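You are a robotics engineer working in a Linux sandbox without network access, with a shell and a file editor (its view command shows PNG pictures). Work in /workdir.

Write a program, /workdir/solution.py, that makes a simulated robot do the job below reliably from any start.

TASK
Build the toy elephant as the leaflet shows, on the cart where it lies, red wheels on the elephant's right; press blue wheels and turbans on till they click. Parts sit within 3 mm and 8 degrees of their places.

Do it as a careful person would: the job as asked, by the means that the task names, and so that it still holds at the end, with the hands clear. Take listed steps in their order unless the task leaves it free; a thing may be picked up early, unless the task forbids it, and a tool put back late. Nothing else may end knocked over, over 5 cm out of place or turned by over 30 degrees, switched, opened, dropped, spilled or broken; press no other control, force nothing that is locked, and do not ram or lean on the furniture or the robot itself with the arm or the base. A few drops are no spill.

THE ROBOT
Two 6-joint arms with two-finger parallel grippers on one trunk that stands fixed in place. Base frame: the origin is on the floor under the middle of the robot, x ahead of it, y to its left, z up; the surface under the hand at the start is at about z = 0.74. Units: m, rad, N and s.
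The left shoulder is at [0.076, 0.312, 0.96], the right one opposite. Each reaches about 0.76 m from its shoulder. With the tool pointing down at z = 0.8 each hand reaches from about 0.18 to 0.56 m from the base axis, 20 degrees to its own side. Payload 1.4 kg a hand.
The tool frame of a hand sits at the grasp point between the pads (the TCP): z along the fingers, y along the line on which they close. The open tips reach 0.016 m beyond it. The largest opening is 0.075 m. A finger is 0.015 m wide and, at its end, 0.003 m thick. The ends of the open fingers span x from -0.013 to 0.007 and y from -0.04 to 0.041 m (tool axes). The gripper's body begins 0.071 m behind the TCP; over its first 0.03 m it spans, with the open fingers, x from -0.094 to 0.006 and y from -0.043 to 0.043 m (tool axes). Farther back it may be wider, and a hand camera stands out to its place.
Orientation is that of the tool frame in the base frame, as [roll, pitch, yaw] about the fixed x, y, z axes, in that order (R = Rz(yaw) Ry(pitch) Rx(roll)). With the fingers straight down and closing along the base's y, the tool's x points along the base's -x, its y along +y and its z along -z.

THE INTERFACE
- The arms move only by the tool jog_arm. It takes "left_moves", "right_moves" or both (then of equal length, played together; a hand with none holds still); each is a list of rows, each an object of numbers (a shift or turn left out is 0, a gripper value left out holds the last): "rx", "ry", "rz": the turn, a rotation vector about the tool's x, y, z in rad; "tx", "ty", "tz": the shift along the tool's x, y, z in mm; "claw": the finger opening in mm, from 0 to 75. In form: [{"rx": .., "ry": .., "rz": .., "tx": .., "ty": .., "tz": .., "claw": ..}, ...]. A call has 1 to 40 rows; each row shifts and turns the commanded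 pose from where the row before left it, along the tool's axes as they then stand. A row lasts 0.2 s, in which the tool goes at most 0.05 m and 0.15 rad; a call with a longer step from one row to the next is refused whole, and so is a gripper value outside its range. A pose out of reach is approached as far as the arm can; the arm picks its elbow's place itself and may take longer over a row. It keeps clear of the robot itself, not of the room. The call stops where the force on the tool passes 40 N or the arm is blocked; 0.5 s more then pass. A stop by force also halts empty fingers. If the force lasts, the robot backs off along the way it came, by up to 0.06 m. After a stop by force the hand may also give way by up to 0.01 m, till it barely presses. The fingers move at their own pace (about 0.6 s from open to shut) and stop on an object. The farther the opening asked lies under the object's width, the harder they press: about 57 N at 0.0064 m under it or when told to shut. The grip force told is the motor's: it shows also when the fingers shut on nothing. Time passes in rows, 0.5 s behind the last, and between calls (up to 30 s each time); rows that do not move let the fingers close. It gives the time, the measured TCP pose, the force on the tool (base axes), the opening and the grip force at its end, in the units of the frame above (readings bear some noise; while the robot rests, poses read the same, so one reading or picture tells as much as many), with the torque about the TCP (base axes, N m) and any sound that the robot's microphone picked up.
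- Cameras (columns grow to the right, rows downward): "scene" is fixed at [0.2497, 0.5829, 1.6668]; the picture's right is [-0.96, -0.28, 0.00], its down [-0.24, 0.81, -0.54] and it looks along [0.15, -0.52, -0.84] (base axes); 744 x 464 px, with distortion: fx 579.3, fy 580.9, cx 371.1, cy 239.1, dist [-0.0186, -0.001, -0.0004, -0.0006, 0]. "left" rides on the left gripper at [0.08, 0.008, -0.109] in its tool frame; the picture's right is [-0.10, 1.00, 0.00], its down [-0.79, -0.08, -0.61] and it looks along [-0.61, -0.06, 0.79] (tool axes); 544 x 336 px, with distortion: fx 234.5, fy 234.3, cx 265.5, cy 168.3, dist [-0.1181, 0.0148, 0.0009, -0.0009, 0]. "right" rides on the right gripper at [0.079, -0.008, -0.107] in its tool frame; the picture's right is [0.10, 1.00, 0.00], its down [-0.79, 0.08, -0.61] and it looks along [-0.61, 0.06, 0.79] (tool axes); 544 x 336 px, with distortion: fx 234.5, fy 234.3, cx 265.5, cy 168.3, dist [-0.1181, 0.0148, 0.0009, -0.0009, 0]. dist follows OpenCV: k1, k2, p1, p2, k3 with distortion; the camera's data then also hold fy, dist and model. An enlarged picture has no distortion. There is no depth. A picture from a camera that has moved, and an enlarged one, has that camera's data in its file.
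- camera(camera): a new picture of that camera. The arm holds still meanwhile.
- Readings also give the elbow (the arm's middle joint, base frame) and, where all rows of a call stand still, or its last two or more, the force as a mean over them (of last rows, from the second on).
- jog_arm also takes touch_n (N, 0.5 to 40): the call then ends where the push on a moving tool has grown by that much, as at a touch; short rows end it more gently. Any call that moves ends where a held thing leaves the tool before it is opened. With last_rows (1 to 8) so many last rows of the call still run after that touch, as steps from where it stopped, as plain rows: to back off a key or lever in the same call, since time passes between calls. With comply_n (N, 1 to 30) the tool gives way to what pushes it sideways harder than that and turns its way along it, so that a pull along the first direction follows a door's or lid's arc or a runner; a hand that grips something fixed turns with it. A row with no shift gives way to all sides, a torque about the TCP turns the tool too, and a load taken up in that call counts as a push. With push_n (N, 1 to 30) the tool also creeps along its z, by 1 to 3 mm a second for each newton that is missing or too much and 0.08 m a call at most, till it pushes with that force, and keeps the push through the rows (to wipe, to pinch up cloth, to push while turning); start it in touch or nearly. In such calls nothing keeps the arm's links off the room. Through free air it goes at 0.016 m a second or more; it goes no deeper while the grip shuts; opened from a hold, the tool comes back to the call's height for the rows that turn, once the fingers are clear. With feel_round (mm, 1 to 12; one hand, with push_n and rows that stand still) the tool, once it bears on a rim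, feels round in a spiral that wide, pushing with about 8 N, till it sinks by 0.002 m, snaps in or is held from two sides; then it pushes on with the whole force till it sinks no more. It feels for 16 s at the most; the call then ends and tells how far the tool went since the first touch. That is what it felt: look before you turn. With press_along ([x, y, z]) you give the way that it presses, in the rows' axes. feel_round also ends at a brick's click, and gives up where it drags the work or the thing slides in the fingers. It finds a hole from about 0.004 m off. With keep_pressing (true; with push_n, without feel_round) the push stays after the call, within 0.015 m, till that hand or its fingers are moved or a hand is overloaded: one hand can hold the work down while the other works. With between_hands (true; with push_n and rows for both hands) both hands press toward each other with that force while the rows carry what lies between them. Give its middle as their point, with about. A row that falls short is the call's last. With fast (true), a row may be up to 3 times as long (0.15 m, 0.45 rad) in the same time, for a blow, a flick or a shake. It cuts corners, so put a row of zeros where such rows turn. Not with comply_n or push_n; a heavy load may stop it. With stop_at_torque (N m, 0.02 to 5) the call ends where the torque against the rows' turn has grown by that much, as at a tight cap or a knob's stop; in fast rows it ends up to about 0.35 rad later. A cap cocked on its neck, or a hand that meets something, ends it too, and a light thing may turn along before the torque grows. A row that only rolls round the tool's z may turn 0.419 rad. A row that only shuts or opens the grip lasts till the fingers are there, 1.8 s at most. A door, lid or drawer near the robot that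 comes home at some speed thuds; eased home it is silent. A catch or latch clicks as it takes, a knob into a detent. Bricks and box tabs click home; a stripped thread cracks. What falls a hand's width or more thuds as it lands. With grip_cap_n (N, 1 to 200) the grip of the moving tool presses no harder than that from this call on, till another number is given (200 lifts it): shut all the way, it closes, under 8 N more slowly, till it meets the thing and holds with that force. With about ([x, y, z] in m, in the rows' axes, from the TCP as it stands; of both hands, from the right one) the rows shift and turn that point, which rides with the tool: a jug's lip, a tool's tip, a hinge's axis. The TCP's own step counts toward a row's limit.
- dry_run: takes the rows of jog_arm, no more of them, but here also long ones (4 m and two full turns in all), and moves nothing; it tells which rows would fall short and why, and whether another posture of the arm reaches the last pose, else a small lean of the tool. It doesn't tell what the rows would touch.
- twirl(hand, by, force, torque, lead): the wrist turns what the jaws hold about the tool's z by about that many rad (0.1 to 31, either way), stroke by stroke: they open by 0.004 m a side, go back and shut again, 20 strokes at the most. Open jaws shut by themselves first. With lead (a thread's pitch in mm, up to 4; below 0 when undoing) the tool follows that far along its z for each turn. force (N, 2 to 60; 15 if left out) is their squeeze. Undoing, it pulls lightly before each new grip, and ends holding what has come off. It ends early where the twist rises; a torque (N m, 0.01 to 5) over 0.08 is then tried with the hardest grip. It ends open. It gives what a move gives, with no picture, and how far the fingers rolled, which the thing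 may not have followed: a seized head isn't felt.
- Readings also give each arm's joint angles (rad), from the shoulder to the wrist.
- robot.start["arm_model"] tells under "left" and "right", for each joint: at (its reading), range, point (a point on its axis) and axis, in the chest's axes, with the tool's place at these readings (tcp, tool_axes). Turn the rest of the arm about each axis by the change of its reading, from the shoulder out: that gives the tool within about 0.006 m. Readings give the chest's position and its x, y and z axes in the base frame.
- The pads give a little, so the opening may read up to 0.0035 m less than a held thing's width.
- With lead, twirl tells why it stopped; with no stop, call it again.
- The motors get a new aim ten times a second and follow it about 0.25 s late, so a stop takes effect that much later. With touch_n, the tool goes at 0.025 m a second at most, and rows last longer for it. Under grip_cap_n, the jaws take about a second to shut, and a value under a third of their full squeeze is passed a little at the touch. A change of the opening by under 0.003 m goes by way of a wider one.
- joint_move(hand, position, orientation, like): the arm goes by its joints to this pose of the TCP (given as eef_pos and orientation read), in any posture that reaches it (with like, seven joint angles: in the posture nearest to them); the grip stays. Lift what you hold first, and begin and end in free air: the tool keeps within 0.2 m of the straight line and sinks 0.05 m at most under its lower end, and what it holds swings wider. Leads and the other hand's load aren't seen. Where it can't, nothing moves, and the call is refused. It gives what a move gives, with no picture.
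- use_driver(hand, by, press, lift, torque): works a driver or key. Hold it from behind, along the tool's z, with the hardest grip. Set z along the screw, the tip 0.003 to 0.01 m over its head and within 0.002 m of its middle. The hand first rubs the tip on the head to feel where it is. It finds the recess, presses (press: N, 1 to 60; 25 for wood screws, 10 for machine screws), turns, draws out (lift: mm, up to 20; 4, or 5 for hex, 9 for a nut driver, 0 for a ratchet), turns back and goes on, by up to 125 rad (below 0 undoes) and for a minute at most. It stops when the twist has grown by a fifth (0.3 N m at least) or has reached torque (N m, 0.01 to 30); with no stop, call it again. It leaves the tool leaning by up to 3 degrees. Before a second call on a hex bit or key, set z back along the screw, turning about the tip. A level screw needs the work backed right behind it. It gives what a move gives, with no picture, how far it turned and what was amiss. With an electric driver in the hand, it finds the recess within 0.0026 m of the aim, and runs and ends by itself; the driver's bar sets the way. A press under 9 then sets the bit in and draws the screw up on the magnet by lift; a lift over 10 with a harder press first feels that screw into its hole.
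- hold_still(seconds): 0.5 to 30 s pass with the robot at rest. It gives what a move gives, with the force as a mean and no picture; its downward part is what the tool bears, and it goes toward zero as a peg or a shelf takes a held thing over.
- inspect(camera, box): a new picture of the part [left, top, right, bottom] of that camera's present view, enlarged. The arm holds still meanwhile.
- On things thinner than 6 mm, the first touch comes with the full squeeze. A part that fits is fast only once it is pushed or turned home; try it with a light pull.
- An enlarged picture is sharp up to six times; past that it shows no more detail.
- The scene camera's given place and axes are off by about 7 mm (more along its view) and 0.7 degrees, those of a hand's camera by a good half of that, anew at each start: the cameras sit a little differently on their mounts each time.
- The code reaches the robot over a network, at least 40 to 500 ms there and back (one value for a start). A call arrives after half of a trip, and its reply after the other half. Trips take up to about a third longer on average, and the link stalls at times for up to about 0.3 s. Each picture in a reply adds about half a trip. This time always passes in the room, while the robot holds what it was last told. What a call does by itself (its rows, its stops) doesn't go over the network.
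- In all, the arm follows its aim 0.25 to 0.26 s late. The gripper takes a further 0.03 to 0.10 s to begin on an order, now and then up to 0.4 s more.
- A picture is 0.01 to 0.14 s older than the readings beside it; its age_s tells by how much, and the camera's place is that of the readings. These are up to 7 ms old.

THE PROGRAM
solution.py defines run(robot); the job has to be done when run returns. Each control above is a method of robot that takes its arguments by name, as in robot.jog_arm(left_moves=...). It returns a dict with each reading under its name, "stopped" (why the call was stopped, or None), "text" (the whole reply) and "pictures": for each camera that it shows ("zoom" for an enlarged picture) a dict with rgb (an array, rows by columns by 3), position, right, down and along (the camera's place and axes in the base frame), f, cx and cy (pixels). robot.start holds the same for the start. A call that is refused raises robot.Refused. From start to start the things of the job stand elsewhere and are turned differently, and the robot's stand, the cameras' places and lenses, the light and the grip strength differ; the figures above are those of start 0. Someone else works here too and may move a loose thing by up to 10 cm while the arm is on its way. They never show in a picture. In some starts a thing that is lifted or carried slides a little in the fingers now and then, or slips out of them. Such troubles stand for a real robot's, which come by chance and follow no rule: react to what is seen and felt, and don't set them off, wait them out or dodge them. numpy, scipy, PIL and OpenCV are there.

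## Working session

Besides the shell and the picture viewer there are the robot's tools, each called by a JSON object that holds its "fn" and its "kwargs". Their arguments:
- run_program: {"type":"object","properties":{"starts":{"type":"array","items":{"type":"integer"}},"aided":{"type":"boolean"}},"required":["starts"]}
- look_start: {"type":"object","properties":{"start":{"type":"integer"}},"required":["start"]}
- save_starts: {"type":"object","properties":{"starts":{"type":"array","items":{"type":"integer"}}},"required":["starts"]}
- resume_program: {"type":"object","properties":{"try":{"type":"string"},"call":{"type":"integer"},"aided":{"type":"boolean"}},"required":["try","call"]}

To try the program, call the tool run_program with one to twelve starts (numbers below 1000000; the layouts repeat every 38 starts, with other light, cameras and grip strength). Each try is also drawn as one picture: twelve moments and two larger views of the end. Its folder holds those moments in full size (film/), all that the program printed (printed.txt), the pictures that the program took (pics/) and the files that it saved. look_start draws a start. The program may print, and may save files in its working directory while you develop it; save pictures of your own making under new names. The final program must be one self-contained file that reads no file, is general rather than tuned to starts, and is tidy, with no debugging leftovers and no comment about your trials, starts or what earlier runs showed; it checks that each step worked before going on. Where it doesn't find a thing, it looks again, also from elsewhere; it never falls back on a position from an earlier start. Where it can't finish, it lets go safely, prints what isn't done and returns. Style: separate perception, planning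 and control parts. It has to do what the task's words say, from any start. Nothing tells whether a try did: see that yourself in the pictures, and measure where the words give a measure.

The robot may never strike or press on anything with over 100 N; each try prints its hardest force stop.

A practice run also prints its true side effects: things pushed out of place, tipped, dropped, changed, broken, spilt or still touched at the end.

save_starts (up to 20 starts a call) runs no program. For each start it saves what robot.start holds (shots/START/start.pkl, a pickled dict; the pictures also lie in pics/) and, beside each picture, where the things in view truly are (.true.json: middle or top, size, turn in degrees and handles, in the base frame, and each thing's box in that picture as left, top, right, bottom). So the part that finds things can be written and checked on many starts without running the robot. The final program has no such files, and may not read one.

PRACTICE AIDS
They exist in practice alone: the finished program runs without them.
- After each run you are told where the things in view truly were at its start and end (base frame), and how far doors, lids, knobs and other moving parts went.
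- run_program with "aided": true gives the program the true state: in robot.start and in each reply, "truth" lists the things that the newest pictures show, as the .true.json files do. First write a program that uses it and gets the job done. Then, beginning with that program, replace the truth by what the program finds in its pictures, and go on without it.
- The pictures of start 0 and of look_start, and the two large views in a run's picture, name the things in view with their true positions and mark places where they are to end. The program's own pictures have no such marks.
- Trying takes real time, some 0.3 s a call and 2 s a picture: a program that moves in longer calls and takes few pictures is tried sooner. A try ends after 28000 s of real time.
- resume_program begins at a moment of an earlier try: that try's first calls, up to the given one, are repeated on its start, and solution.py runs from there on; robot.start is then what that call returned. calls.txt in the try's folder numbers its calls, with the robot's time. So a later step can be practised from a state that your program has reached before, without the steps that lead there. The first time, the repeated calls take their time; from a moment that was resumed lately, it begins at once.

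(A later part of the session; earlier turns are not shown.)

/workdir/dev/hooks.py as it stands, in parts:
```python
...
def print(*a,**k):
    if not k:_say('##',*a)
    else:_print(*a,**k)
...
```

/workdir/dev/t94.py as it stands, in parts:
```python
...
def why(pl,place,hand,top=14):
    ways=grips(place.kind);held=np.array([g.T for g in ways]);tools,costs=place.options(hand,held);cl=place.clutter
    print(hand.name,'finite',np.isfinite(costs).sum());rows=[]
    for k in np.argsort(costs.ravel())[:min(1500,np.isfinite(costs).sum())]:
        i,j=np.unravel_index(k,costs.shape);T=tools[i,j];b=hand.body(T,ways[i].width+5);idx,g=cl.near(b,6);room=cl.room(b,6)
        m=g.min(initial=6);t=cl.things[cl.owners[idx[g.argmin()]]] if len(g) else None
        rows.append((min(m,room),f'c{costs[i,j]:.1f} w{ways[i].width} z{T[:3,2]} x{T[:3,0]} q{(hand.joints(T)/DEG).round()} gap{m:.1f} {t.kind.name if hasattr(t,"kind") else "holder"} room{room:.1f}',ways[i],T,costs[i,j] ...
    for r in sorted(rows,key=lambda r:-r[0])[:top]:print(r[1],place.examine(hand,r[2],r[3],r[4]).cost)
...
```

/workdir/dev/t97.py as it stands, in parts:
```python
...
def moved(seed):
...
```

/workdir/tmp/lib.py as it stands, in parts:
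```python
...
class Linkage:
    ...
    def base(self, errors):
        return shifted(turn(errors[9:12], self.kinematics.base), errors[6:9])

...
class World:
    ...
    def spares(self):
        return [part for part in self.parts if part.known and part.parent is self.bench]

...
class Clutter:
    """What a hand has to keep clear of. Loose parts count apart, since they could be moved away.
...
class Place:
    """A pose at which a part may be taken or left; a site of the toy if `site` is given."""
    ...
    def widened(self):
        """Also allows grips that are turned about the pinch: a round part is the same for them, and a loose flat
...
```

```bash
cd /workdir; cat src/h_control.py src/i_lookout.py
```

```text
# ======================================================================
# Control: the soft arms, moved by the belief
# ======================================================================

class Setback(Exception):
    """A step went wrong, and may be tried again."""


class Arm:
    """Turns joint targets into rows. Rows only shift the motors' aim, so that aim is tracked here.

    The aim leads the joints by their friction and by what they give under a load, and the tool by a learnt offset.
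    """

    STIFFNESS = np.array([80, 80, 80, 10, 10, 10]) * 1e3
    FRICTION, LOAD_FRICTION = np.array([0.15, 0.11, 0.15, 0.22, 0.26, 0.24]) * DEG, 0.027 * DEG
    REVERSAL, MOST_OFFSET = 0.25 * DEG, np.repeat([25, 4 * DEG], 3)

    def __init__(self, hand, reply):
        self.hand, self.kinematics = hand, hand.kinematics
        self.sense, self.give = np.zeros(6), np.zeros(6)
        self.read(reply)
        self.restart()

    def read(self, reply):
        self.q = self.latest = self.kinematics.inverse(tool_reading(reply, self.hand.name))
        self.urge = np.zeros(6)
        self.hand.read(self.q, self.sense, 1000 * reply[self.hand.name + "_gripper_width"])

    def restart(self):
        """Takes the aim from where the arm is."""
        self.aim, self.expected = self.kinematics.forward(self.q + self.give), self.q
        self.offset, self.lessons = np.zeros(6), 0

    def learn(self, gain, blocked=(0, 0, 0)):
        """Adds a share of the last move's miss to the offset, except along a direction that may be blocked."""
        self.lessons += 1
        miss = gap(self.kinematics.forward(self.expected), self.kinematics.forward(self.q))
        miss[:3] -= np.multiply(blocked, miss[:3] @ blocked)
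        self.offset = np.clip(self.offset + max(gain, 0.8 / self.lessons) * miss, -self.MOST_OFFSET, self.MOST_OFFSET)

    def give_under(self, q, force):
        """How far the joints give when the tool bears the held part and pushes with this force."""
        wrench, part = np.r_[force, 0.0, 0.0, 0.0], self.hand.held
        if part:
            lever = self.kinematics.forward(q)[:3, :3] @ apply(part.T, part.kind.centre)
            wrench += part.kind.weight * np.r_[Z, np.cross(lever, Z)]
        return wrench @ self.kinematics.jacobian(q) / self.STIFFNESS

    def rows(self, targets, force=(0, 0, 0)):
        """Rows through these joint targets, while the tool's push changes evenly to `force`.

        The robot rounds each row to 0.1 mm and 0.01 degrees.
        """
        if min(q[2] for q in targets) < min(self.kinematics.LOW[2], self.q[2] - 0.05):
            raise Setback("the arm would have to stretch too far")
        targets = self.kinematics.limited(np.array(targets), 0.005)
        gives = np.linspace(self.give, self.give_under(targets[-1], force), len(targets) + 1)
        friction = self.FRICTION + self.LOAD_FRICTION * np.abs(self.kinematics.gravity(targets[-1]))
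        rows = []
        for q, self.give in zip(targets, gives[1:]):
            self.sense, self.urge = np.clip([self.sense, self.urge] + (q - self.latest) / self.REVERSAL, -1, 1)
            self.expected = self.latest = q
            aim = self.kinematics.forward(self.kinematics.limited(q + friction * self.urge + self.give, 0.002))
            start, step = self.aim, gap(nudged(aim, self.offset), self.aim)
            count = int(max(norm(step[:3]) / 45, norm(step[3:]) / 0.14)) + 1
            for share in np.arange(1, count + 1) / count:
                local = inv(self.aim) @ nudged(start, share * step)
                shift, spin = local[:3, 3].round(1), (rotvec(local[:3, :3]) / DEG).round(2) * DEG
                self.aim = self.aim @ pose(shift, rot(spin))
                rows.append(dict(zip(("tx", "ty", "tz", "rx", "ry", "rz"), map(float, (*shift, *spin)))))
        return rows


class Drive:
    """Moves the hands to true poses, and listens for clicks."""

    def __init__(self, robot, world):
        self.robot, self.reply, self.clicks = robot, robot.start, 0
        self.arms = {hand: Arm(hand, robot.start) for hand in world.hands.values()}

    def play(self, moves, **options):
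        """Plays {hand: rows} together."""
        length = max(map(len, moves.values()))
        for first in range(0, length, 40):
            rows = {hand.name + "_moves": (rows + [{}] * (length - len(rows)))[first:first + 40]
                    for hand, rows in moves.items()}
            try:
                reply = self.reply = self.robot.jog_arm(**rows, **options)
            except self.robot.Refused as refusal:
                reply = dict(self.reply, heard=None, stopped=f"a move was refused ({refusal})")
            self.clicks += any(sound in str(reply.get("heard")) for sound in ("click", "snap"))
            for arm in self.arms.values():
                arm.read(reply)
            if reply["stopped"] or "out of reach" in reply["text"]:
                self.recover(moves, reply["stopped"])
                raise Setback(reply["stopped"] or "the arm fell short")

    def recover(self, moving, stopped):
        """Finds the aims again after rows were cut short. A stop ends the push of both arms."""
        for hand, arm in self.arms.items():
            if stopped:
                emptied = hand in moving and "left the tool" in stopped
                arm.give = np.zeros(6) if emptied else arm.give_under(arm.q, 0 * Z)
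            if stopped or hand in moving:
                arm.restart()

    def run(self, hand, path):
        """Runs along tool poses through free air."""
        arm = self.arms[hand]
        self.play({hand: arm.rows([hand.exact_joints(T) for T in path]) + [{}]})
        arm.learn(0.15)

    def slide(self, hand, start, end, pace=5):
        """Moves along a straight line, by `pace` in each row."""
        step = gap(end, start)
        shares = evenly(0, 1, pace / (norm(step[:3]) + 60 * norm(step[3:]) + 1e-6))[1:]
        self.play({hand: self.arms[hand].rows([hand.exact_joints(nudged(start, share * step)) for share in shares])})

    def settle(self, hand, T, tolerance, point=(0, 0, 7), loose=(0, 0, 0)):
        """Goes to a pose in free air till a point of the tool is within tolerance, or thrice that along `loose`.

        Every move scatters a little, so the tolerance grows from one try to the next.
        """
        arm = self.arms[hand]
        offset = arm.offset
        for attempt in range(10):
            miss = apply(T, point) - apply(hand.pose, point)
            if norm(miss) > (4 + 14 * 0.7 ** attempt if attempt else 80):
                arm.offset = offset
                raise Setback("the hand doesn't get to its pose")
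            close = norm(miss - np.multiply(loose, miss @ loose) * 2 / 3) < (1 + 0.2 * attempt) * tolerance
            if close and norm(gap(T, hand.pose)[3:]) < DEG:
                return
            self.slide(hand, hand.pose, T)
            arm.learn(0.3)

    def push(self, pushes, rows=3):
        """Holds each hand at a pose while it pushes with a force: {hand: (pose, force)}."""
        self.play({hand: self.arms[hand].rows([hand.exact_joints(T)] * rows, force) for hand, (T, force) in pushes.items()})

    def relax(self, *hands):
        """Lets the hands rest where they are, pushing on nothing."""
        rows = 2 + int(max(np.abs(self.arms[hand].give).max() for hand in hands) / 0.03)
        self.push({hand: (hand.pose, (0, 0, 0)) for hand in hands}, rows)

    def grip(self, hand, opening, force=200):
        self.play({hand: [{"claw": float(np.clip(opening, 0, 75))}, {}]}, grip_cap_n=force)


# ======================================================================
# Control: getting about, and looking
# ======================================================================

class Mover:
    """Takes a hand along planned paths, and the other one out of its way."""

    def __init__(self, world, planner, drive):
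        self.world, self.planner, self.drive = world, planner, drive

    def go(self, hand, T, opening=None):
        """Goes to a pose and an opening; was there a way?"""
        drive, opening = self.drive, hand.opening if opening is None else opening
        route = self.planner.route(hand, T, opening)
        if route is None:
            return False
        if route.leaving.any():
            drive.slide(hand, hand.pose, shifted(hand.pose, route.leaving))
        self.open(hand, route.opening)
        drive.run(hand, route.path)
        self.open(hand, opening)
        if route.arriving.any():
            drive.settle(hand, shifted(T, -route.arriving), 2)
            drive.slide(hand, shifted(T, -route.arriving), T)
        return True

    def open(self, hand, opening):
        if abs(opening - hand.opening) > 1 and not hand.held:
            self.drive.grip(hand, opening)

    def park(self, hand):
        rest = self.planner.rest_pose(hand)
        return not hand.engaged and (norm(gap(rest, hand.pose)[:3]) < 20 or self.go(hand, rest))

    def make_room(self, hand, tools):
        if self.planner.nears_other(hand, tools, 75, 50):
            self.park(self.world.other(hand))

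    def travel(self, hand, T, opening=None):
        if not self.go(hand, T, opening) and not (self.park(self.world.other(hand)) and self.go(hand, T, opening)):
            raise Setback("no clear path")


class Lookout:
    """Chooses and takes the pictures."""

    def __init__(self, world, planner, mover):
        self.world, self.planner, self.mover = world, planner, mover

    def close_ups(self, part, point=None, radius=None):
        """Enlarged pictures of a part from the cameras that see it, the best view first."""
        world = self.world
        point, radius = part.centre if point is None else point, radius or part.kind.radius + 18
        shares = {camera: world.in_sight(camera, part) for camera in world.cameras}
        cameras = sorted(shares, key=lambda camera: -shares[camera] / np.sqrt(norm(camera.pose[:3, 3] - point)))
        return [picture for camera in cameras if shares[camera] > 0.2 and (picture := camera.zoom(point, radius))]

    def view(self, hand, point, elevation, distance, **wishes):
        """Takes a hand to where its camera sees a point; did it get there?"""
        T = self.planner.viewpoint(hand, point, elevation, distance, **wishes)
        return T is not None and self.mover.go(hand, T)

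    def survey(self):
        """Finds the cart, the errors of the cameras and arms, and the parts."""
        world = self.world
        found = world.find_bench(world.scene.first)
        for hand in world.hands.values():
            self.mover.drive.run(hand, paced(hand, hand.joints(np.array([hand.pose, self.planner.rest_pose(hand)]))))
        if not found and not world.find_bench(world.scene.shoot()):
            raise Setback("the cart isn't to be seen")
        world.observe([world.scene.shoot(), world.scene.zoom(world.cart.centre, 110)])
        picture = world.scene.shoot()
        self.spot(picture, usual=True)
        placed = world.align([world.leaflet], picture)
        for hand in world.hands.values():
            for aside, distance in ((60, 400), (180, 330)):
                if self.view(hand, world.cart.centre + SIDE[hand.name] * aside * Y, 65, distance, bulk=WIDE):
                    picture = hand.camera.shoot()
                    world.observe([picture])
                    self.spot(picture, usual=True)
                    placed = placed or world.align([world.leaflet], picture)
            world.align(hand.fingers, hand.camera.zoom(hand.pose[:3, 3], 25 + hand.opening / 3))
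            self.mover.park(hand)

    def spot(self, picture, usual):
        """Looks in one picture for all the missing parts."""
        absent = set()
        for part in self.world.missing():
            if part.kind not in absent and not self.world.find(part, picture, part.kind.rests[:1 if usual else None]):
                absent.add(part.kind)

    def views(self, part, point=None, radius=None):
        """Yields pictures of a part: from where the cameras are, and then from one place after another."""
        world = self.world
        yield self.close_ups(part, point, radius)
        hands = [hand for hand in world.hands.values() if not (hand.held or hand.engaged)]
        edgewise = np.cross(part.pose[:3, 2], Z) * (part.kind in (AXLE, WHEEL))
        for skip, hand in product(range(2), sorted(hands, key=lambda hand: norm(hand.kinematics.base - part.centre))):
            if world.other(hand) in hands:
                self.mover.park(world.other(hand))
            if self.view(hand, part.centre, 45, 200 + part.kind.radius,
                         across=edgewise, skip=skip, bulk=part.kind.radius, part=part):
                yield self.close_ups(part, point, radius) + [hand.camera.shoot()]

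    def recall(self, part):
        """Looks for a missing part in its rack."""
        for T in self.world.free_racks(part.kind):
            part.put(T, ON_TABLE, self.world.bench)
            part.known = True
            part.known = any(self.world.follow(part, pictures, (SLIGHTLY, DISPLACED)) for pictures in islice(self.views(part), 2))
            if part.known:
                return

    def glimpses(self):
        """Yields wide pictures of the table from one place after another."""
        world = self.world
        yield world.scene.shoot()
        for hand in world.hands.values():
            for x, y in product((-110, 130), (60, 260)):
                self.mover.park(world.other(hand))
                if self.view(hand, apply(world.bench.pose, (x, SIDE[hand.name] * y, 20)), 70, 330, bulk=WIDE):
                    picture = hand.camera.shoot()
                    world.observe([picture])
                    yield picture

    def confirm(self, part):
        """Counts a part that was just found as missing again, unless a closer look bears it out."""
        closer = islice(self.views(part), 1, 3)
        part.known = any(self.world.follow(part, pictures, (SLIGHTLY, DISPLACED), least=SURE) for pictures in closer)

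    def hunt(self):
        """Looks with all cameras at once for the missing parts, which may lie on or against something."""
        world = self.world
        for holder in world.holders:
            point = apply(holder.pose, holder.points.mean(0) * (X + Y))
            for hand in world.hands.values() if world.missing() else ():
                self.view(hand, point + 40 * Z, 50, 300, across=Y, bulk=WIDE)
            for part in world.missing():
                any(world.find_anyhow(part, spot) for spot in islice(world.sightings(part.kind, point), 2))

    def search(self):
        """Looks for the missing parts in their racks, then on the table, and then anywhere."""
        world = self.world
        for hand in world.hands.values():
            self.mover.park(hand)
        for part in world.missing():
            self.recall(part)
        glimpses = self.glimpses()
        while (missing := world.missing()) and (picture := next(glimpses, None)):
            self.spot(picture, usual=False)
            for part in missing:
                if part.known:
                    self.confirm(part)
        self.hunt()

    def refresh(self):
        """Makes sure that the spare parts still lie where they did, and finds those that don't."""
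        world = self.world
        fit = world.fit([world.scene.shoot()])
        for part in world.spares():
            if fit.best_support(part) < SEEN and world.in_sight(world.scene, part) > 0.7:
                part.known = world.follow(part, self.close_ups(part), (ON_TABLE, 25 * ON_TABLE, DISPLACED))
        if world.missing():
            self.search()
```

```bash
cd /workdir; cat src/c_shapes.py; cat dev/t95.py dev/t94.py dev/t93.py
```

```text
# ======================================================================
# The kit: shapes of the parts and of the holders screwed to the table
# ======================================================================

def holder_shapes():
    """The cradle and the three racks, measured from the middle of the cradle's foot."""
    cradle = [block(0, 0, 134.1, 59.4, 0, 39, "brown")]
    for side in (-1, 1):
        cradle += [block(0, 34.2 * side, 59.6, 11.5, 0, 48.4, "brown"),
                   block(0, 49.8 * side, 59.6, 20, 0, 5.3, "brown")]
    axle_rack = [block(-75, 200.1, 139.8, 111.8, 0, 11.5, "brown",
                       [oblong(x, 238, 42.6, 15.1) for x in (-115, -35)])]
    for x in (-115, -35):
        fork = [(-11.9, 12), (11.9, 12), (11.9, 29.8), (5.8, 29.8), (5.8, 22), (-5.8, 22), (-5.8, 29.8), (-11.9, 29.8)]
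        axle_rack.append(cutout([np.add(fork, (x, 0))], 178.1, 188, "brown"))
    wheel_rack = [block(-75.1, -150, 139.8, 39.8, 0, 11.5, "brown",
                        [oblong(x, -150, 42.6, 15.1) for x in (-115, -35)])]
    ear_rack = [block(100.1, -215.2, 35.8, 149.8, 0, 15.4, "brown",
                      [oblong(100, -187, 8.4, 80), circle(100, -270.4, 5.1)])]
    return cradle, axle_rack, wheel_rack, ear_rack


def cart_shape():
    pockets = [oblong(33.2 * end, 0, 27.8, 29.7) for end in (-1, 1)]
    holes = [circle(113.1 * end, 0, 10.2) for end in (-1, 1)]
    shape = [block(0, 0, 256, 59.8, *layer) for layer in
             ((39, 43.1, "pine"), (43.1, 47.4, "pine", holes), (47.4, 53.1, "pine", holes + pockets))]
    for x in (-80.1, 80.1):
        shape.append(cutout([oblong(x, 30.2, 25.5, 22), circle(x, 27.8, 6.6, 16)], -29.9, 29.9, "pine"))
        shape.append(cutout([circle(x, 27.8, 6.8, 16)], -28.8, 28.8, "pine"))
        shape.append(cutout([circle(x, 27.8, 5.7, 16)], -28.9, 28.9, "black"))
    return shape


def wheel_shape(paint, hub):
    face = [(11.9, 6.5, "yellow"), (16, 6.5, paint), (22.1, 6.5), (23.7, 4.9)]
    back = [(23.7, 4.9), (22.1, 6.5), (16, 6.5, "yellow"), (11.9, 6.5, paint), (hub, 6.5), (hub, -6.5)]
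    return Lathe([(hub, -6.5, paint)] + [(r, -z, *rest) for r, z, *rest in face] + back)


def axle_shape():
    return [wheel_shape("red", 5.2),
            Lathe([(0, -6.5, "beech"), (5.2, -6.5), (5.2, 68.7), (3.5, 70.7), (3.5, 81), (2.6, 82.5), (0, 82.5)])]


def figure_shape(paint, peg):
    body = [(0, 0, paint), (8, 0), (8.8, 1), (8.8, 14.6, "yellow"), (8.8, 17.8, paint), (8.8, 20.8),
            (7.4, 25.5), (5.1, 28.5)]
    head = [(7.9 * np.cos(a), 35.7 + 7.9 * np.sin(a), "beech") for a in np.arange(-54, 91, 18) * DEG]
    if peg:
        head = head[:-2] + [(3.2, 43.3), (3.2, 46.5), (2.3, 47.4), (0, 47.4)]
    return [Lathe(body + head)]


def turban_shape():
    return [Lathe([(0, 5, "orange"), (3.2, 5), (3.2, 0), (8.6, 0), (10.4, 2.5), (10.4, 4.8, "white"),
                   (10.4, 7.4, "orange"), (10.4, 10.4), (8, 13.5), (4, 15.6), (0, 16)])]


def parasol_shape():
    return [Lathe([(0, 0, "beech"), (3, 0), (4, 1), (4, 70)]),
            Lathe([(0, 70, "yellow"), (27.9, 70), (27.9, 74.1, "orange"), (19.8, 82.1), (17, 83.5),
                   (7, 88), (7, 100), (4.5, 102.7), (0, 102.7)])]


def elephant_shape():
    """Its origin lies on the ground between the feet; the trunk points along +x."""
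    side = [(-45.7, 0), (-20.4, 0), (-20.4, 24), (-17.1, 29.5), (-12, 31.4), (12, 31.4), (17.1, 29.5), (20.4, 24), (20.4, 0),
            (45.7, 0), (45.7, 43), (49, 45.9), (64, 47.9), (70, 52.7), (72.5, 50), (72.2, 30), (74.6, 24),
            (81, 18.5), (87, 18), (94.2, 24), (95.5, 28), (90.5, 29.2), (86.5, 27.2), (84.3, 31),
            (84, 38), (93.3, 77), (91, 83), (84.4, 94), (81, 98.9), (74, 101.5), (54.1, 101.5),
            (54.1, 77.3), (46.1, 77.3), (46.1, 101.5), (38.3, 99.6), (32.4, 87.4), (-37, 87.4), (-42.5, 85.5),
            (-49.9, 74), (-53.7, 67), (-45.7, 34)]
    peg = np.vstack([np.c_[oblong(-4, 0, width, width), np.full(4, z)]
                     for width, z in ((9.1, 87), (9.1, 100.4), (6.8, 101.9))])
    tusk = [(62.3, 62.1), (66.2, 54.6), (80, 51.7), (89.8, 57.5), (77.9, 57.6)]
    return [cutout([side], -13.9, 13.9, "grey"), Hull(peg, "beech"), cutout([tusk], -14.1, 14.1, "white"),
            cutout([circle(74.1, 81.8, 4.3, 12)], -14.1, 14.1, "white"),
            cutout([circle(74.1, 81.8, 2.1, 12)], -14.2, 14.2, "black")]


def ears_shape():
    half = [(14.9, 26.4), (14.9, 8.8), (21, 0), (31, 0), (38.5, 7), (42.3, 17), (45, 30), (46, 40),
            (42.9, 47.5), (36, 51.6), (29, 54.1), (21, 51.9), (10, 49.2), (4, 49.5)]
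    return [cutout([half + [(-x, z) for x, z in half[::-1]]], -3.4, 3.4, "pink")]


def saddle_shape():
    half = [(14.7, 34.4), (14.7, 0), (19.5, 0), (19.5, 34.4)]
    walls = [Prism([np.multiply(half, (side, 1))], -26.9, 26.9, "red", pose(R=np.column_stack([Y, Z, X])))
             for side in (-1, 1)]
    petal = [(5.9, -22.5), (9.5, -12.5), (12.4, -5), (13.5, 0), (12.4, 5), (9.5, 12.5)]
    flower = [(r * np.sin((a + b) * DEG), 17 + r * np.cos((a + b) * DEG)) for a in range(0, 360, 45) for r, b in petal]
    prints = [cutout([outline], 16 * side, y * side, paint) for side in (-1, 1)
              for outline, y, paint in ((flower, 19.55, "yellow"), (circle(0, 17, 2.8, 12), 19.6, "green"))]
    return [block(0, 0, 53.8, 39, 34.4, 39.2, "red", [oblong(0, 0, 9.8, 9.8)]), *walls, *prints]


def seat_shape():
    holes = [circle(-22.5, 0, 9.4), circle(22.5, 0, 9.4), circle(0, 0, 4.3, 16)]
    return [block(0, 0, 69.6, 33.7, 0, 8, "yellow", [oblong(0, 0, 10.4, 10.4)]),
            block(0, 0, 69.6, 33.7, 8, 9.7, "yellow"), block(0, 0, 69.6, 33.7, 9.7, 21.4, "yellow", holes)]


def finger_shape(side):
    """One finger in the tool's axes, its pad on the plane y = 0: the tip, the root and the slide."""
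    tip = [(5, 0, 16), (5.8, 1.9, 16), (-6.3, 0, 16), (-6.3, 1.9, 16), (6.5, 0, 14), (6.4, 2.5, 14)]
    neck = [(6, 0.7, -10), (6.5, 6.4, -10), (-28.5, 0.5, -10), (-29, 6.5, -10)]
    root = [(6.5, 3.6, -50), (7.4, 21.7, -50), (-69, 3.8, -50), (-69, 23.6, -50)]
    slide = box_corners((-94, 2, -67), (5, 23, -50))
    return [Hull(np.multiply(points, (1, side, 1)), padding=padding)
            for points, padding in ((tip + neck, 0), (neck + root, 0), (slide, 3))]


def hand_shape(side):
    """The palm, the motors behind it and the camera on its rod, in the tool's axes."""
    camera = apply(pose((80, 8 * side, -109), ry(-37.5 * DEG)), box_corners((-16, -16, -27), (16, 16, -1)))
    return [*PALM, rod((-44, 0, -90), (-44, 0, -198), 33), Hull(camera, padding=4), rod((-30, 0, -110), (88, 8 * side, -122), 9)]


PALM = [Hull(box_corners((-94, -43, -92), (6, 43, -64)), padding=3)]
HAND_EXTREMES = np.array([(5.5, 0, 16), (-6.3, 0, 16), (105, 0, -118), (93, 0, -100),
                          *product((-94, 5), (-25, 25), [-50]), *product((-94, 5), (-43, 43), [-64]), (-44, 0, -200)])
SIGHT = [rod((80, 0, -109), (8, 0, -6), 4)]
FINGERS = {side: finger_shape(side) for side in (-1, 1)}
LINKS = [[rod(60 * Z, 294 * Z, 41, "white")],
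         [rod(-30 * Z, 282 * Z, 41, "white"), Hull(box_corners((-54, -30, -30), (54, 68, 110)), padding=4)],
         [rod(-30 * Z, 104 * Z, 41), rod((0, 0, 68), (0, 102, 68), 38)]]
TRUNK = [Hull(box_corners((-90, -450, 790), (168, 450, 858))), rod((-40, 0, 850), (-40, 0, 1600), 55),
         *(rod((60, 300 * side, 850), (60, 300 * side, 1005), 88) for side in (-1, 1))]
LEAFLET = Hull(box_corners((0, -210, 0), (2, 210, 297)) @ ry(30 * DEG).T + 11 * Z, "paper")
LEAFLET_STAND = Hull(np.vstack([LEAFLET.corners, box_corners((-6, -210, 0), (190, 210, 1))]), padding=4)
NEIGHBOURS = [Hull(box_corners(*box)) for box in (
    ((-115, -470, 0), (-55, -408, 22)), ((-190, -800, 0), (300, -445, 66)), ((-190, 445, 0), (300, 800, 50)))]
NEIGHBOURS += [Hull(LEAFLET_STAND.corners + (195, 700 * side, 0)) for side in (-1, 1)]
WORK_AREA = np.array([(-240, -440), (340, 430)])
SPARE_AREA = np.array([(-212, -400), (252, 402)])


class Kind:
    """What is known of one sort of part.

    turns: how many turns about its z leave it looking the same (ROUND for a turned part).
    rests: the directions that point down when it lies on the table, the usual one first.
    pinches: (point, closing axis, width, cost) for each way that the fingers may close on it.
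    weight: in N, where it is enough to bend an arm.
    rolls: the angles about its x axis that leave its outline the same, but not its faces.
    """

    def __init__(self, name, shape, paints, turns, rests, pinches, weight=0.0, rolls=()):
        self.name, self.shape, self.pinches, self.weight = name, shape, pinches, weight
        self.paints = [PAINT[paint] for paint in paints.split()]
        self.round = turns == ROUND
        self.symmetries = np.array([pose(R=rz(2 * np.pi * i / turns)) for i in range(turns)])
        self.points = surface_points(shape, 3)
        self.hulls = [Hull(solid.corners) for solid in shape]
        self.centre = (self.points.min(0) + self.points.max(0)) / 2
        if self.round:
            self.centre[:2] = 0
        self.radius = np.linalg.norm(self.points - self.centre, axis=1).max()
        self.rests = [self.resting(unit(down)) for down in rests]
        self.rolls = [turn(angle * DEG * X, self.centre) for angle in rolls]

    def nearest(self, T, other):
        """Of the poses that look the same as T, the one nearest to another."""
        R = T[:3, :3].T @ other[:3, :3]
        angle, period = np.arctan2(R[1, 0] - R[0, 1], R[0, 0] + R[1, 1]), 2 * np.pi / len(self.symmetries)
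        return T @ pose(R=rz(angle if self.round else period * np.round(angle / period)))

    def attitudes(self):
        """Orientations some 35 degrees apart that cover all the ways it can look."""
        kept = np.eye(3)[None]
        for R in Rotation.random(3000, random_state=0).as_matrix():
            if np.einsum("aij,bij->ab", R @ self.symmetries[:, :3, :3], kept).max() < 1 + 2 * np.cos(33 * DEG):
                kept = np.vstack([kept, [R]])
        return kept

    def rest_like(self, T):
        """The way of resting that is nearest to this pose."""
        return max(self.rests, key=lambda rest: ((T @ self.symmetries)[:, 2, :3] @ rest[0][2, :3]).max())

    def resting(self, down):
        """Its pose on the table with its centre over the origin, and the angle after which that pose repeats."""
        R = np.eye(3) if down[2] < -0.999 else pointing(-down).T
        period = 2 * np.pi / (len(self.symmetries) if abs(down[2]) > 0.999 else 1)
        return pose(np.r_[-(R @ self.centre)[:2], -(self.points @ R[2]).min()], R), period


ROUND = 24
FIGURE_PINCHES = [(18 * Z, X, 17.6, 0), (9 * Z, X, 17.6, 0.3), (35.7 * Z, X, 15.8, 2)]
CART = Kind("cart", cart_shape(), "pine", 2, [], [])
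AXLE = Kind("axle", axle_shape(), "red", ROUND, [(0.966, 0, 0.26), -Z],
            [(16 * X, Z, 13, 0), (-3 * Z, X, 47.4, 2.5), *((z * Z, X, 10.4, 1) for z in (25, 40, 62))])
WHEEL = Kind("wheel", [wheel_shape("blue", 3.8)], "blue", ROUND, [-Z, X],
             [(z * Z, X, 47.4, cost) for z, cost in ((0, 0), (2.5, 0.1), (4.9, 0.3))])
ELEPHANT = Kind("elephant", elephant_shape(), "grey", 1, [-Z, Y, -Y],
                [((15, 0, 68), Y, 27.8, 0), ((-20, 0, 68), Y, 27.8, 1), ((65, 0, 78), Y, 27.8, 1),
                 ((-4, 0, 95), X, 9.1, 2), ((33, 0, 10), X, 25.3, 2)], weight=1.5)
EARS = Kind("ears", ears_shape(), "pink", 2, [Y],
            [((0, 0, 40), Y, 6.8, 0), ((28, 0, 40), Y, 6.8, 0), ((36, 0, 34), Y, 6.8, 0.2), ((0, 0, 38), Z, 23, 1),
             *(pinch for y in (-2, 2) for pinch in (((29.4, y, 15), X, 29, 1), ((28, y, 27), Z, 54, 1)))])
SADDLE = Kind("saddle", saddle_shape(), "red", 2, [-Z, Z, Y, X],
              [(30 * Z, Y, 39, 0), (36 * Z, X, 53.8, 0.8), (12 * Z, Y, 39, 1), ((0, 17, 20), X, 53.8, 1)],
              rolls=(90, 180, 270))
SEAT = Kind("seat", seat_shape(), "yellow", 2, [-Z, Z, Y, X],
            [(13 * Z, Y, 33.7, 0), ((20, 0, 13), Y, 33.7, 0.8), (11 * Z, Z, 21.4, 1), (13 * Z, X, 69.6, 2)],
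            rolls=[180])
RIDER = Kind("rider", figure_shape("blue", True), "blue", ROUND, [-Z, X], FIGURE_PINCHES)
GUARD = Kind("guard", figure_shape("green", False), "green", ROUND, [-Z, X], FIGURE_PINCHES)
TURBAN = Kind("turban", turban_shape(), "orange", ROUND, [-Z, X, Z], [(7 * Z, X, 20.8, 0), (8.5 * Z, X, 20.8, 0.4)])
PARASOL = Kind("parasol", parasol_shape(), "orange yellow", ROUND, [(0.777, 0, 0.629), (0.945, 0, -0.327)],
               [(26 * Z, X, 8, 0), (48 * Z, X, 8, 0), (72 * Z, X, 55.8, 0.5), (95 * Z, X, 14, 0.3)])
LOOSE_KINDS = (PARASOL, ELEPHANT, SADDLE, SEAT, RIDER, RIDER, GUARD, GUARD, TURBAN, TURBAN)

ACROSS = rx(np.pi / 2)
RACKED = [(AXLE, pose((x, 238, 27.6), ACROSS)) for x in (-115, -35)]
RACKED += [(WHEEL, pose((x, -150, 27.6), ACROSS)) for x in (-115, -35)]
RACKED += [(EARS, pose((100, -187, 4), rz(np.pi / 2)))]
EARS_ON_DECK = [pose((x, y, 53.1), rz(yaw * DEG)) for x, y, yaw in ((97, 21, 0), (97, -21, 0), (94, 0, 45), (88, 0, 90), (94, 0, 135))]


class Site:
    """A place in the toy: a part of this kind belongs at the pose T on the part at the site `base`.

    It goes in along `way`, by `depth` from where its point `lead` could first touch (both in its own axes).
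    `play` is how far (mm, degrees) it can shift there, and `clicks` says that it has to be pressed home.
    It is let go `short` of its place where a finger would be caught.
    """

    def __init__(self, name, kind, base, T, depth, play, way=-Z, lead=0, clicks=False, short=0):
        self.name, self.kind, self.base, self.T, self.short = name, kind, base, T, short
        self.depth, self.play, self.way, self.lead, self.clicks = depth, play, way, lead * Z, clicks


def leaflet_steps():
    """The sites in the leaflet's order. The elephant faces the robot, which puts the red wheels on its right."""
    ends = (("front", -1), ("rear", 1))
    axles = [Site(f"{end} axle", AXLE, None, pose((80.1 * s, 37, 27.6), ACROSS), 75.5, ((0.6, 1, 0.6), 0.5), Z, 82.5,
                  short=13) for end, s in ends]
    wheels = [Site(f"{end} blue wheel", WHEEL, axle, pose(76.3 * Z), 12.7, (0.3, 1), lead=-6.5, clicks=True)
              for (end, _), axle in zip(ends, axles)]
    elephant = Site("elephant", ELEPHANT, None, pose(47.9 * Z, rz(np.pi)), 5.7, (0.7, 0.6))
    ears = Site("ears", EARS, elephant, pose((50.1, 0, 52.1), rz(np.pi / 2)), 49.5, (0.6, 1.5), lead=26.4)
    saddle = Site("saddle", SADDLE, elephant, pose((-4, 0, 54.4)), 34.5, (0.4, 1), lead=15)
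    seat = Site("seat", SEAT, elephant, pose((-4, 0, 94.2)), 8.5, (0.4, 2))
    riders = [Site(f"{end} rider", RIDER, seat, pose((-22.5 * s, 0, 9.9)), 12, (0.4, 0.7)) for end, s in ends[::-1]]
    turbans = [Site(f"{end} turban", TURBAN, rider, pose(42 * Z), 6, (0.3, 2), clicks=True)
               for (end, _), rider in zip(ends[::-1], riders)]
    parasol = Site("parasol", PARASOL, seat, pose(9.9 * Z), 12, (0.3, 2))
    guards = [Site(f"{end} guard", GUARD, None, pose((113.1 * s, 0, 43.2)), 10.2, (0.6, 0.7)) for end, s in ends[::-1]]
    return [*axles, *wheels, elephant, ears, saddle, seat, *riders, *turbans, parasol, *guards]


SITES = leaflet_steps()
from t94 import *
from snap import Replay,gzip
import snap
exec(open('/workdir/dev/state.py').read())
def from_snap(run,c):
    w=true_world(int(run.split('start')[1])%38);set_state(w,pickle.load(gzip.open(f'/workdir/runs/{run}/snap/a{c:04d}.gz'))['world']);return w,Planner(w)
if __name__=='__main__':
    w,pl=from_snap('041_start37',565);p=[p for p in w.spares() if p.kind is TURBAN][0]
    place=Place(p.kind,p.pose,Clutter(w,[p]+[q for q in w.spares()])).widened()
    for h in w.hands.values():why(pl,place,h,5)
    print(fill(w,pl,SITES[11]))
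    w,pl,site=upto(29,'short','rear blue wheel');p=[p for p in w.spares() if p.kind is WHEEL][0];place=Place(p.kind,p.pose,Clutter(w,[p]));h=w.hands['right']
    for g in grips(WHEEL):
        T,c=place.options(h,g.T[None]);j=c[0].argmin()
        if abs(abs(g.T[2,2])-.766)<.01 and np.isfinite(c[0,j]) and T[0,j,1,2]>0:s=place.stance(h,g);print(g.cost,c[0,j].round(1),T[0,j,:3,2],T[0,j,:3,0],s.cost,[b.kind.name for b in s.blockers])
from t93 import *
def why(pl,place,hand,top=14):
    ways=grips(place.kind);held=np.array([g.T for g in ways]);tools,costs=place.options(hand,held);cl=place.clutter
    print(hand.name,'finite',np.isfinite(costs).sum());rows=[]
    for k in np.argsort(costs.ravel())[:min(1500,np.isfinite(costs).sum())]:
        i,j=np.unravel_index(k,costs.shape);T=tools[i,j];b=hand.body(T,ways[i].width+5);idx,g=cl.near(b,6);room=cl.room(b,6)
        m=g.min(initial=6);t=cl.things[cl.owners[idx[g.argmin()]]] if len(g) else None
        rows.append((min(m,room),f'c{costs[i,j]:.1f} w{ways[i].width} z{T[:3,2]} x{T[:3,0]} q{(hand.joints(T)/DEG).round()} gap{m:.1f} {t.kind.name if hasattr(t,"kind") else "holder"} room{room:.1f}',ways[i],T,costs[i,j]))
    for r in sorted(rows,key=lambda r:-r[0])[:top]:print(r[1],place.examine(hand,r[2],r[3],r[4]).cost)
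if __name__=='__main__':
    n,mode,name=sys.argv[1].split(':');w,pl,site=upto(int(n),mode,name.replace('_',' '))
    p=[p for p in w.spares() if p.kind is site.kind][0]
    for q in w.spares():q.known=q is p
    b=pl.backing(site.base) if site.kind is WHEEL else None
    if b:print('backing',b.cost,b.tool[:3,2],b.tool[:3,0])
    place=Place(p.kind,w.goal(site),Clutter(w,[p],b),site) if sys.argv[2]=='site' else Place(p.kind,p.pose,Clutter(w,[p])).widened()
    for h in w.hands.values():why(pl,place,h,8)
from t92 import *
def upto(n,mode,name):
    rng=np.random.default_rng(n);w=with_errors(true_world(n%38,rng),mode,rng);pl=Planner(w)
    k=[s.name for s in SITES].index(name)
    for s in SITES[:k]:
        p=min((p for p in w.parts if p.kind is s.kind and p.site is None),key=lambda p:min(norm(p.centre-h.kinematics.base) for h in w.hands.values()));p.put(s.T,ON_TABLE,w.part_at(s.base));p.site=s
    for h in w.hands.values():put_hand(h,pl.rest_pose(h))
    return w,pl,SITES[k]
def fill(w,pl,site):
    out=[]
    for it in range(8):
        b=pl.backing(site.base or site) if site.kind in(WHEEL,AXLE) else None
        t=pl.next_carry(site,b)
        if t is None:return out+['**FAIL**']
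        q=t.part;q.put(inv(w.bench.pose)@t.leave.tool@inv(t.take.grip.T),ON_TABLE,w.bench);h=t.take.hand
        out.append(f"{q.kind.name[:3]}:{h.name[0]}{t.cost:.1f}w{t.take.grip.width:.0f}({lean(t.take.tool):.0f}{'s'*int(t.take.askew)},{lean(t.leave.tool):.0f})e{h.joints(t.take.tool)[2]/DEG:.0f},{h.joints(t.leave.tool)[2]/DEG:.0f}"+('' if t.place.site else str(q.T[:3,3].round().astype(int).tolist()).replace(' ','')))
        if t.place.site:q.put(site.T,ON_TABLE,w.part_at(site.base));q.site=site;return out
    return out+['**LOOP**']
if __name__=='__main__':
    for a in sys.argv[1:]:
        n,mode,name=a.split(':');t0=time.time();out=fill(*upto(int(n),mode,name.replace('_',' ')));print(a,f'{time.time()-t0:.0f}s',*out,flush=True)
```

```bash
cd /workdir/dev; cat > t98.py <<'E'
from t97 import *
from t94 import why
for s in map(int,sys.argv[1:]):
    w,pl,p,sites,tag=moved(s);print(tag,{h.name:h.kinematics.base.round() for h in w.hands.values()})
    place=Place(p.kind,p.pose,Clutter(w,[p]+[q for q in w.spares()])).widened()
    for h in w.hands.values():why(pl,place,h,4)
E
timeout 300 python t98.py 27 52 86; timeout 200 python t95.py | head -14; grep FAIL ../tmp/m1.txt; wc -l ../tmp/m1.txt
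```

```text
27 L0 [433.  80.] turban [151. -27.] d13 r609 {'left': array([ 60., 300., 960.]), 'right': array([  60., -300.,  960.])}
left finite 383
c1.1 w20.8 z[ 0.37 -0.2  -0.91] x[-0.8   0.42 -0.42] q[25. 69. 49. 36. 88. -2.] gap-0.8 cart room3.3 inf
c1.1 w20.8 z[ 0.37 -0.2  -0.91] x[-0.8   0.42 -0.42] q[25. 69. 49. 36. 88. -2.] gap-0.9 cart room1.1 inf
c1.1 w20.8 z[ 0.37 -0.2  -0.91] x[-0.8   0.42 -0.42] q[25. 69. 50. 36. 88. -2.] gap-1.5 cart room1.8 inf
c0.3 w20.8 z[ 0.44 -0.23 -0.87] x[-0.77  0.4  -0.5 ] q[25. 63. 63. 24. 88. -2.] gap-2.8 cart room1.5 inf
right finite 125
c3.6 w20.8 z[ 0.1   0.76 -0.64] x[-0.08 -0.64 -0.77] q[ 26.  77.  41.  28.  50. -42.] gap-1.2 holder room2.1 inf
c3.5 w20.8 z[ 0.1   0.76 -0.64] x[-0.08 -0.64 -0.77] q[ 26.  78.  41.  28.  50. -42.] gap-1.3 cart room0.6 inf
c5.7 w20.8 z[ 0.15  0.69 -0.71] x[-0.15 -0.69 -0.71] q[ 28.  77.  39.  31.  57. -38.] gap-2.7 cart room2.3 inf
c5.6 w20.8 z[ 0.15  0.69 -0.71] x[-0.15 -0.69 -0.71] q[ 28.  77.  39.  31.  57. -38.] gap-3.1 cart room0.8 inf
52 L36 [533. 180.] turban [164. -47.] d30 r681 {'left': array([ 60., 300., 960.]), 'right': array([  60., -300.,  960.])}
left finite 46
c2.4 w20.8 z[ 0.74  0.21 -0.64] x[-0.62 -0.18 -0.77] q[ 20.  78.  42.  17. 116.  24.] gap-6.3 cart room0.6 inf
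c2.5 w20.8 z[ 0.74  0.21 -0.64] x[-0.62 -0.18 -0.77] q[ 20.  78.  42.  18. 116.  24.] gap-6.3 cart room2.1 inf
c7.8 w20.8 z[ 0.5  -0.58 -0.64] x[-0.42  0.49 -0.77] q[  9.  81.  36.  23.  60. -31.] gap-8.3 cart room2.1 inf
c1.1 w20.8 z[ 0.76  0.08 -0.64] x[-0.64 -0.07 -0.77] q[ 19.  74.  52.   9. 108.  15.] gap-8.5 cart room2.1 inf
right finite 0
86 L36 [533. 180.] turban [180. -72.] d57 r702 {'left': array([ 60., 300., 960.]), 'right': array([  60., -300.,  960.])}
left finite 10
c9.4 w20.8 z[ 0.76 -0.06 -0.64] x[-0.64  0.05 -0.77] q[ 18.  82.  34.  17. 100.   8.] gap-9.2 rider room2.1 inf
c9.4 w20.8 z[ 0.76 -0.06 -0.64] x[-0.64  0.05 -0.77] q[ 18.  83.  34.  17. 100.   8.] gap-10.2 rider room0.6 inf
c6.9 w20.8 z[ 0.76 -0.13 -0.64] x[-0.63  0.11 -0.77] q[17. 82. 37. 15. 96.  5.] gap-15.9 holder room0.6 inf
c6.8 w20.8 z[ 0.76 -0.13 -0.64] x[-0.63  0.11 -0.77] q[17. 81. 37. 15. 96.  5.] gap-16.0 holder room2.1 inf
right finite 0
left finite 2540
c0.0 w20.8 z[ 0.13  0.12 -0.98] x[0.75 0.64 0.17] q[ 55.  23. 137.  15.  99. -90.] gap-3.9 cart room-2.1 inf
c0.0 w20.8 z[ 0.13  0.12 -0.98] x[0.75 0.64 0.17] q[ 55.  23. 137.  15.  99. -90.] gap-4.0 cart room-2.1 inf
c0.1 w20.8 z[ 0.18  0.19 -0.97] x[0.68 0.69 0.26] q[ 57.  26. 134.  17. 104. -82.] gap-4.0 cart room-4.1 inf
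c0.1 w20.8 z[ 0.22  0.27 -0.94] x[0.6  0.72 0.34] q[ 60.  30. 130.  20. 108. -74.] gap-3.6 cart room-4.1 inf
c0.0 w20.8 z[ 0.14  0.1  -0.98] x[0.8  0.57 0.17] q[ 55.  22. 139.  13.  99. -95.] gap-3.3 cart room-4.3 inf
right finite 1586
c0.6 w20.8 z[ 0.62  0.45 -0.64] x[-0.53 -0.37 -0.77] q[ 69.  44. 111. -19. 114.  19.] gap-1.2 cart room0.3 inf
c0.6 w20.8 z[ 0.62  0.45 -0.64] x[-0.53 -0.37 -0.77] q[ 69.  45. 111. -19. 114.  19.] gap-1.3 cart room0.3 inf
c0.6 w20.8 z[ 0.66  0.39 -0.64] x[-0.56 -0.32 -0.77] q[ 69.  45. 109. -15. 118.  24.] gap-1.5 cart room-2.2 inf
c0.6 w20.8 z[ 0.66  0.39 -0.64] x[-0.56 -0.32 -0.77] q[ 70.  45. 109. -15. 118.  24.] gap-0.1 cart room-2.3 inf
c0.6 w20.8 z[ 0.58  0.5  -0.64] x[-0.49 -0.41 -0.77] q[ 67.  44. 113. -22. 110.  14.] gap-2.8 cart room0.6 inf
['**FAIL**']
0 0.6 [-0.    0.77 -0.64] [-0.   -0.64 -0.77] 8.070484704708246 ['guard', 'guard']
27 L0 [433.  80.] turban [151. -27.] d13 r609 2s **FAIL**
52 L36 [533. 180.] turban [164. -47.] d30 r681 1s **FAIL**
86 L36 [533. 180.] turban [180. -72.] d57 r702 1s **FAIL**
125 ../tmp/m1.txt
```

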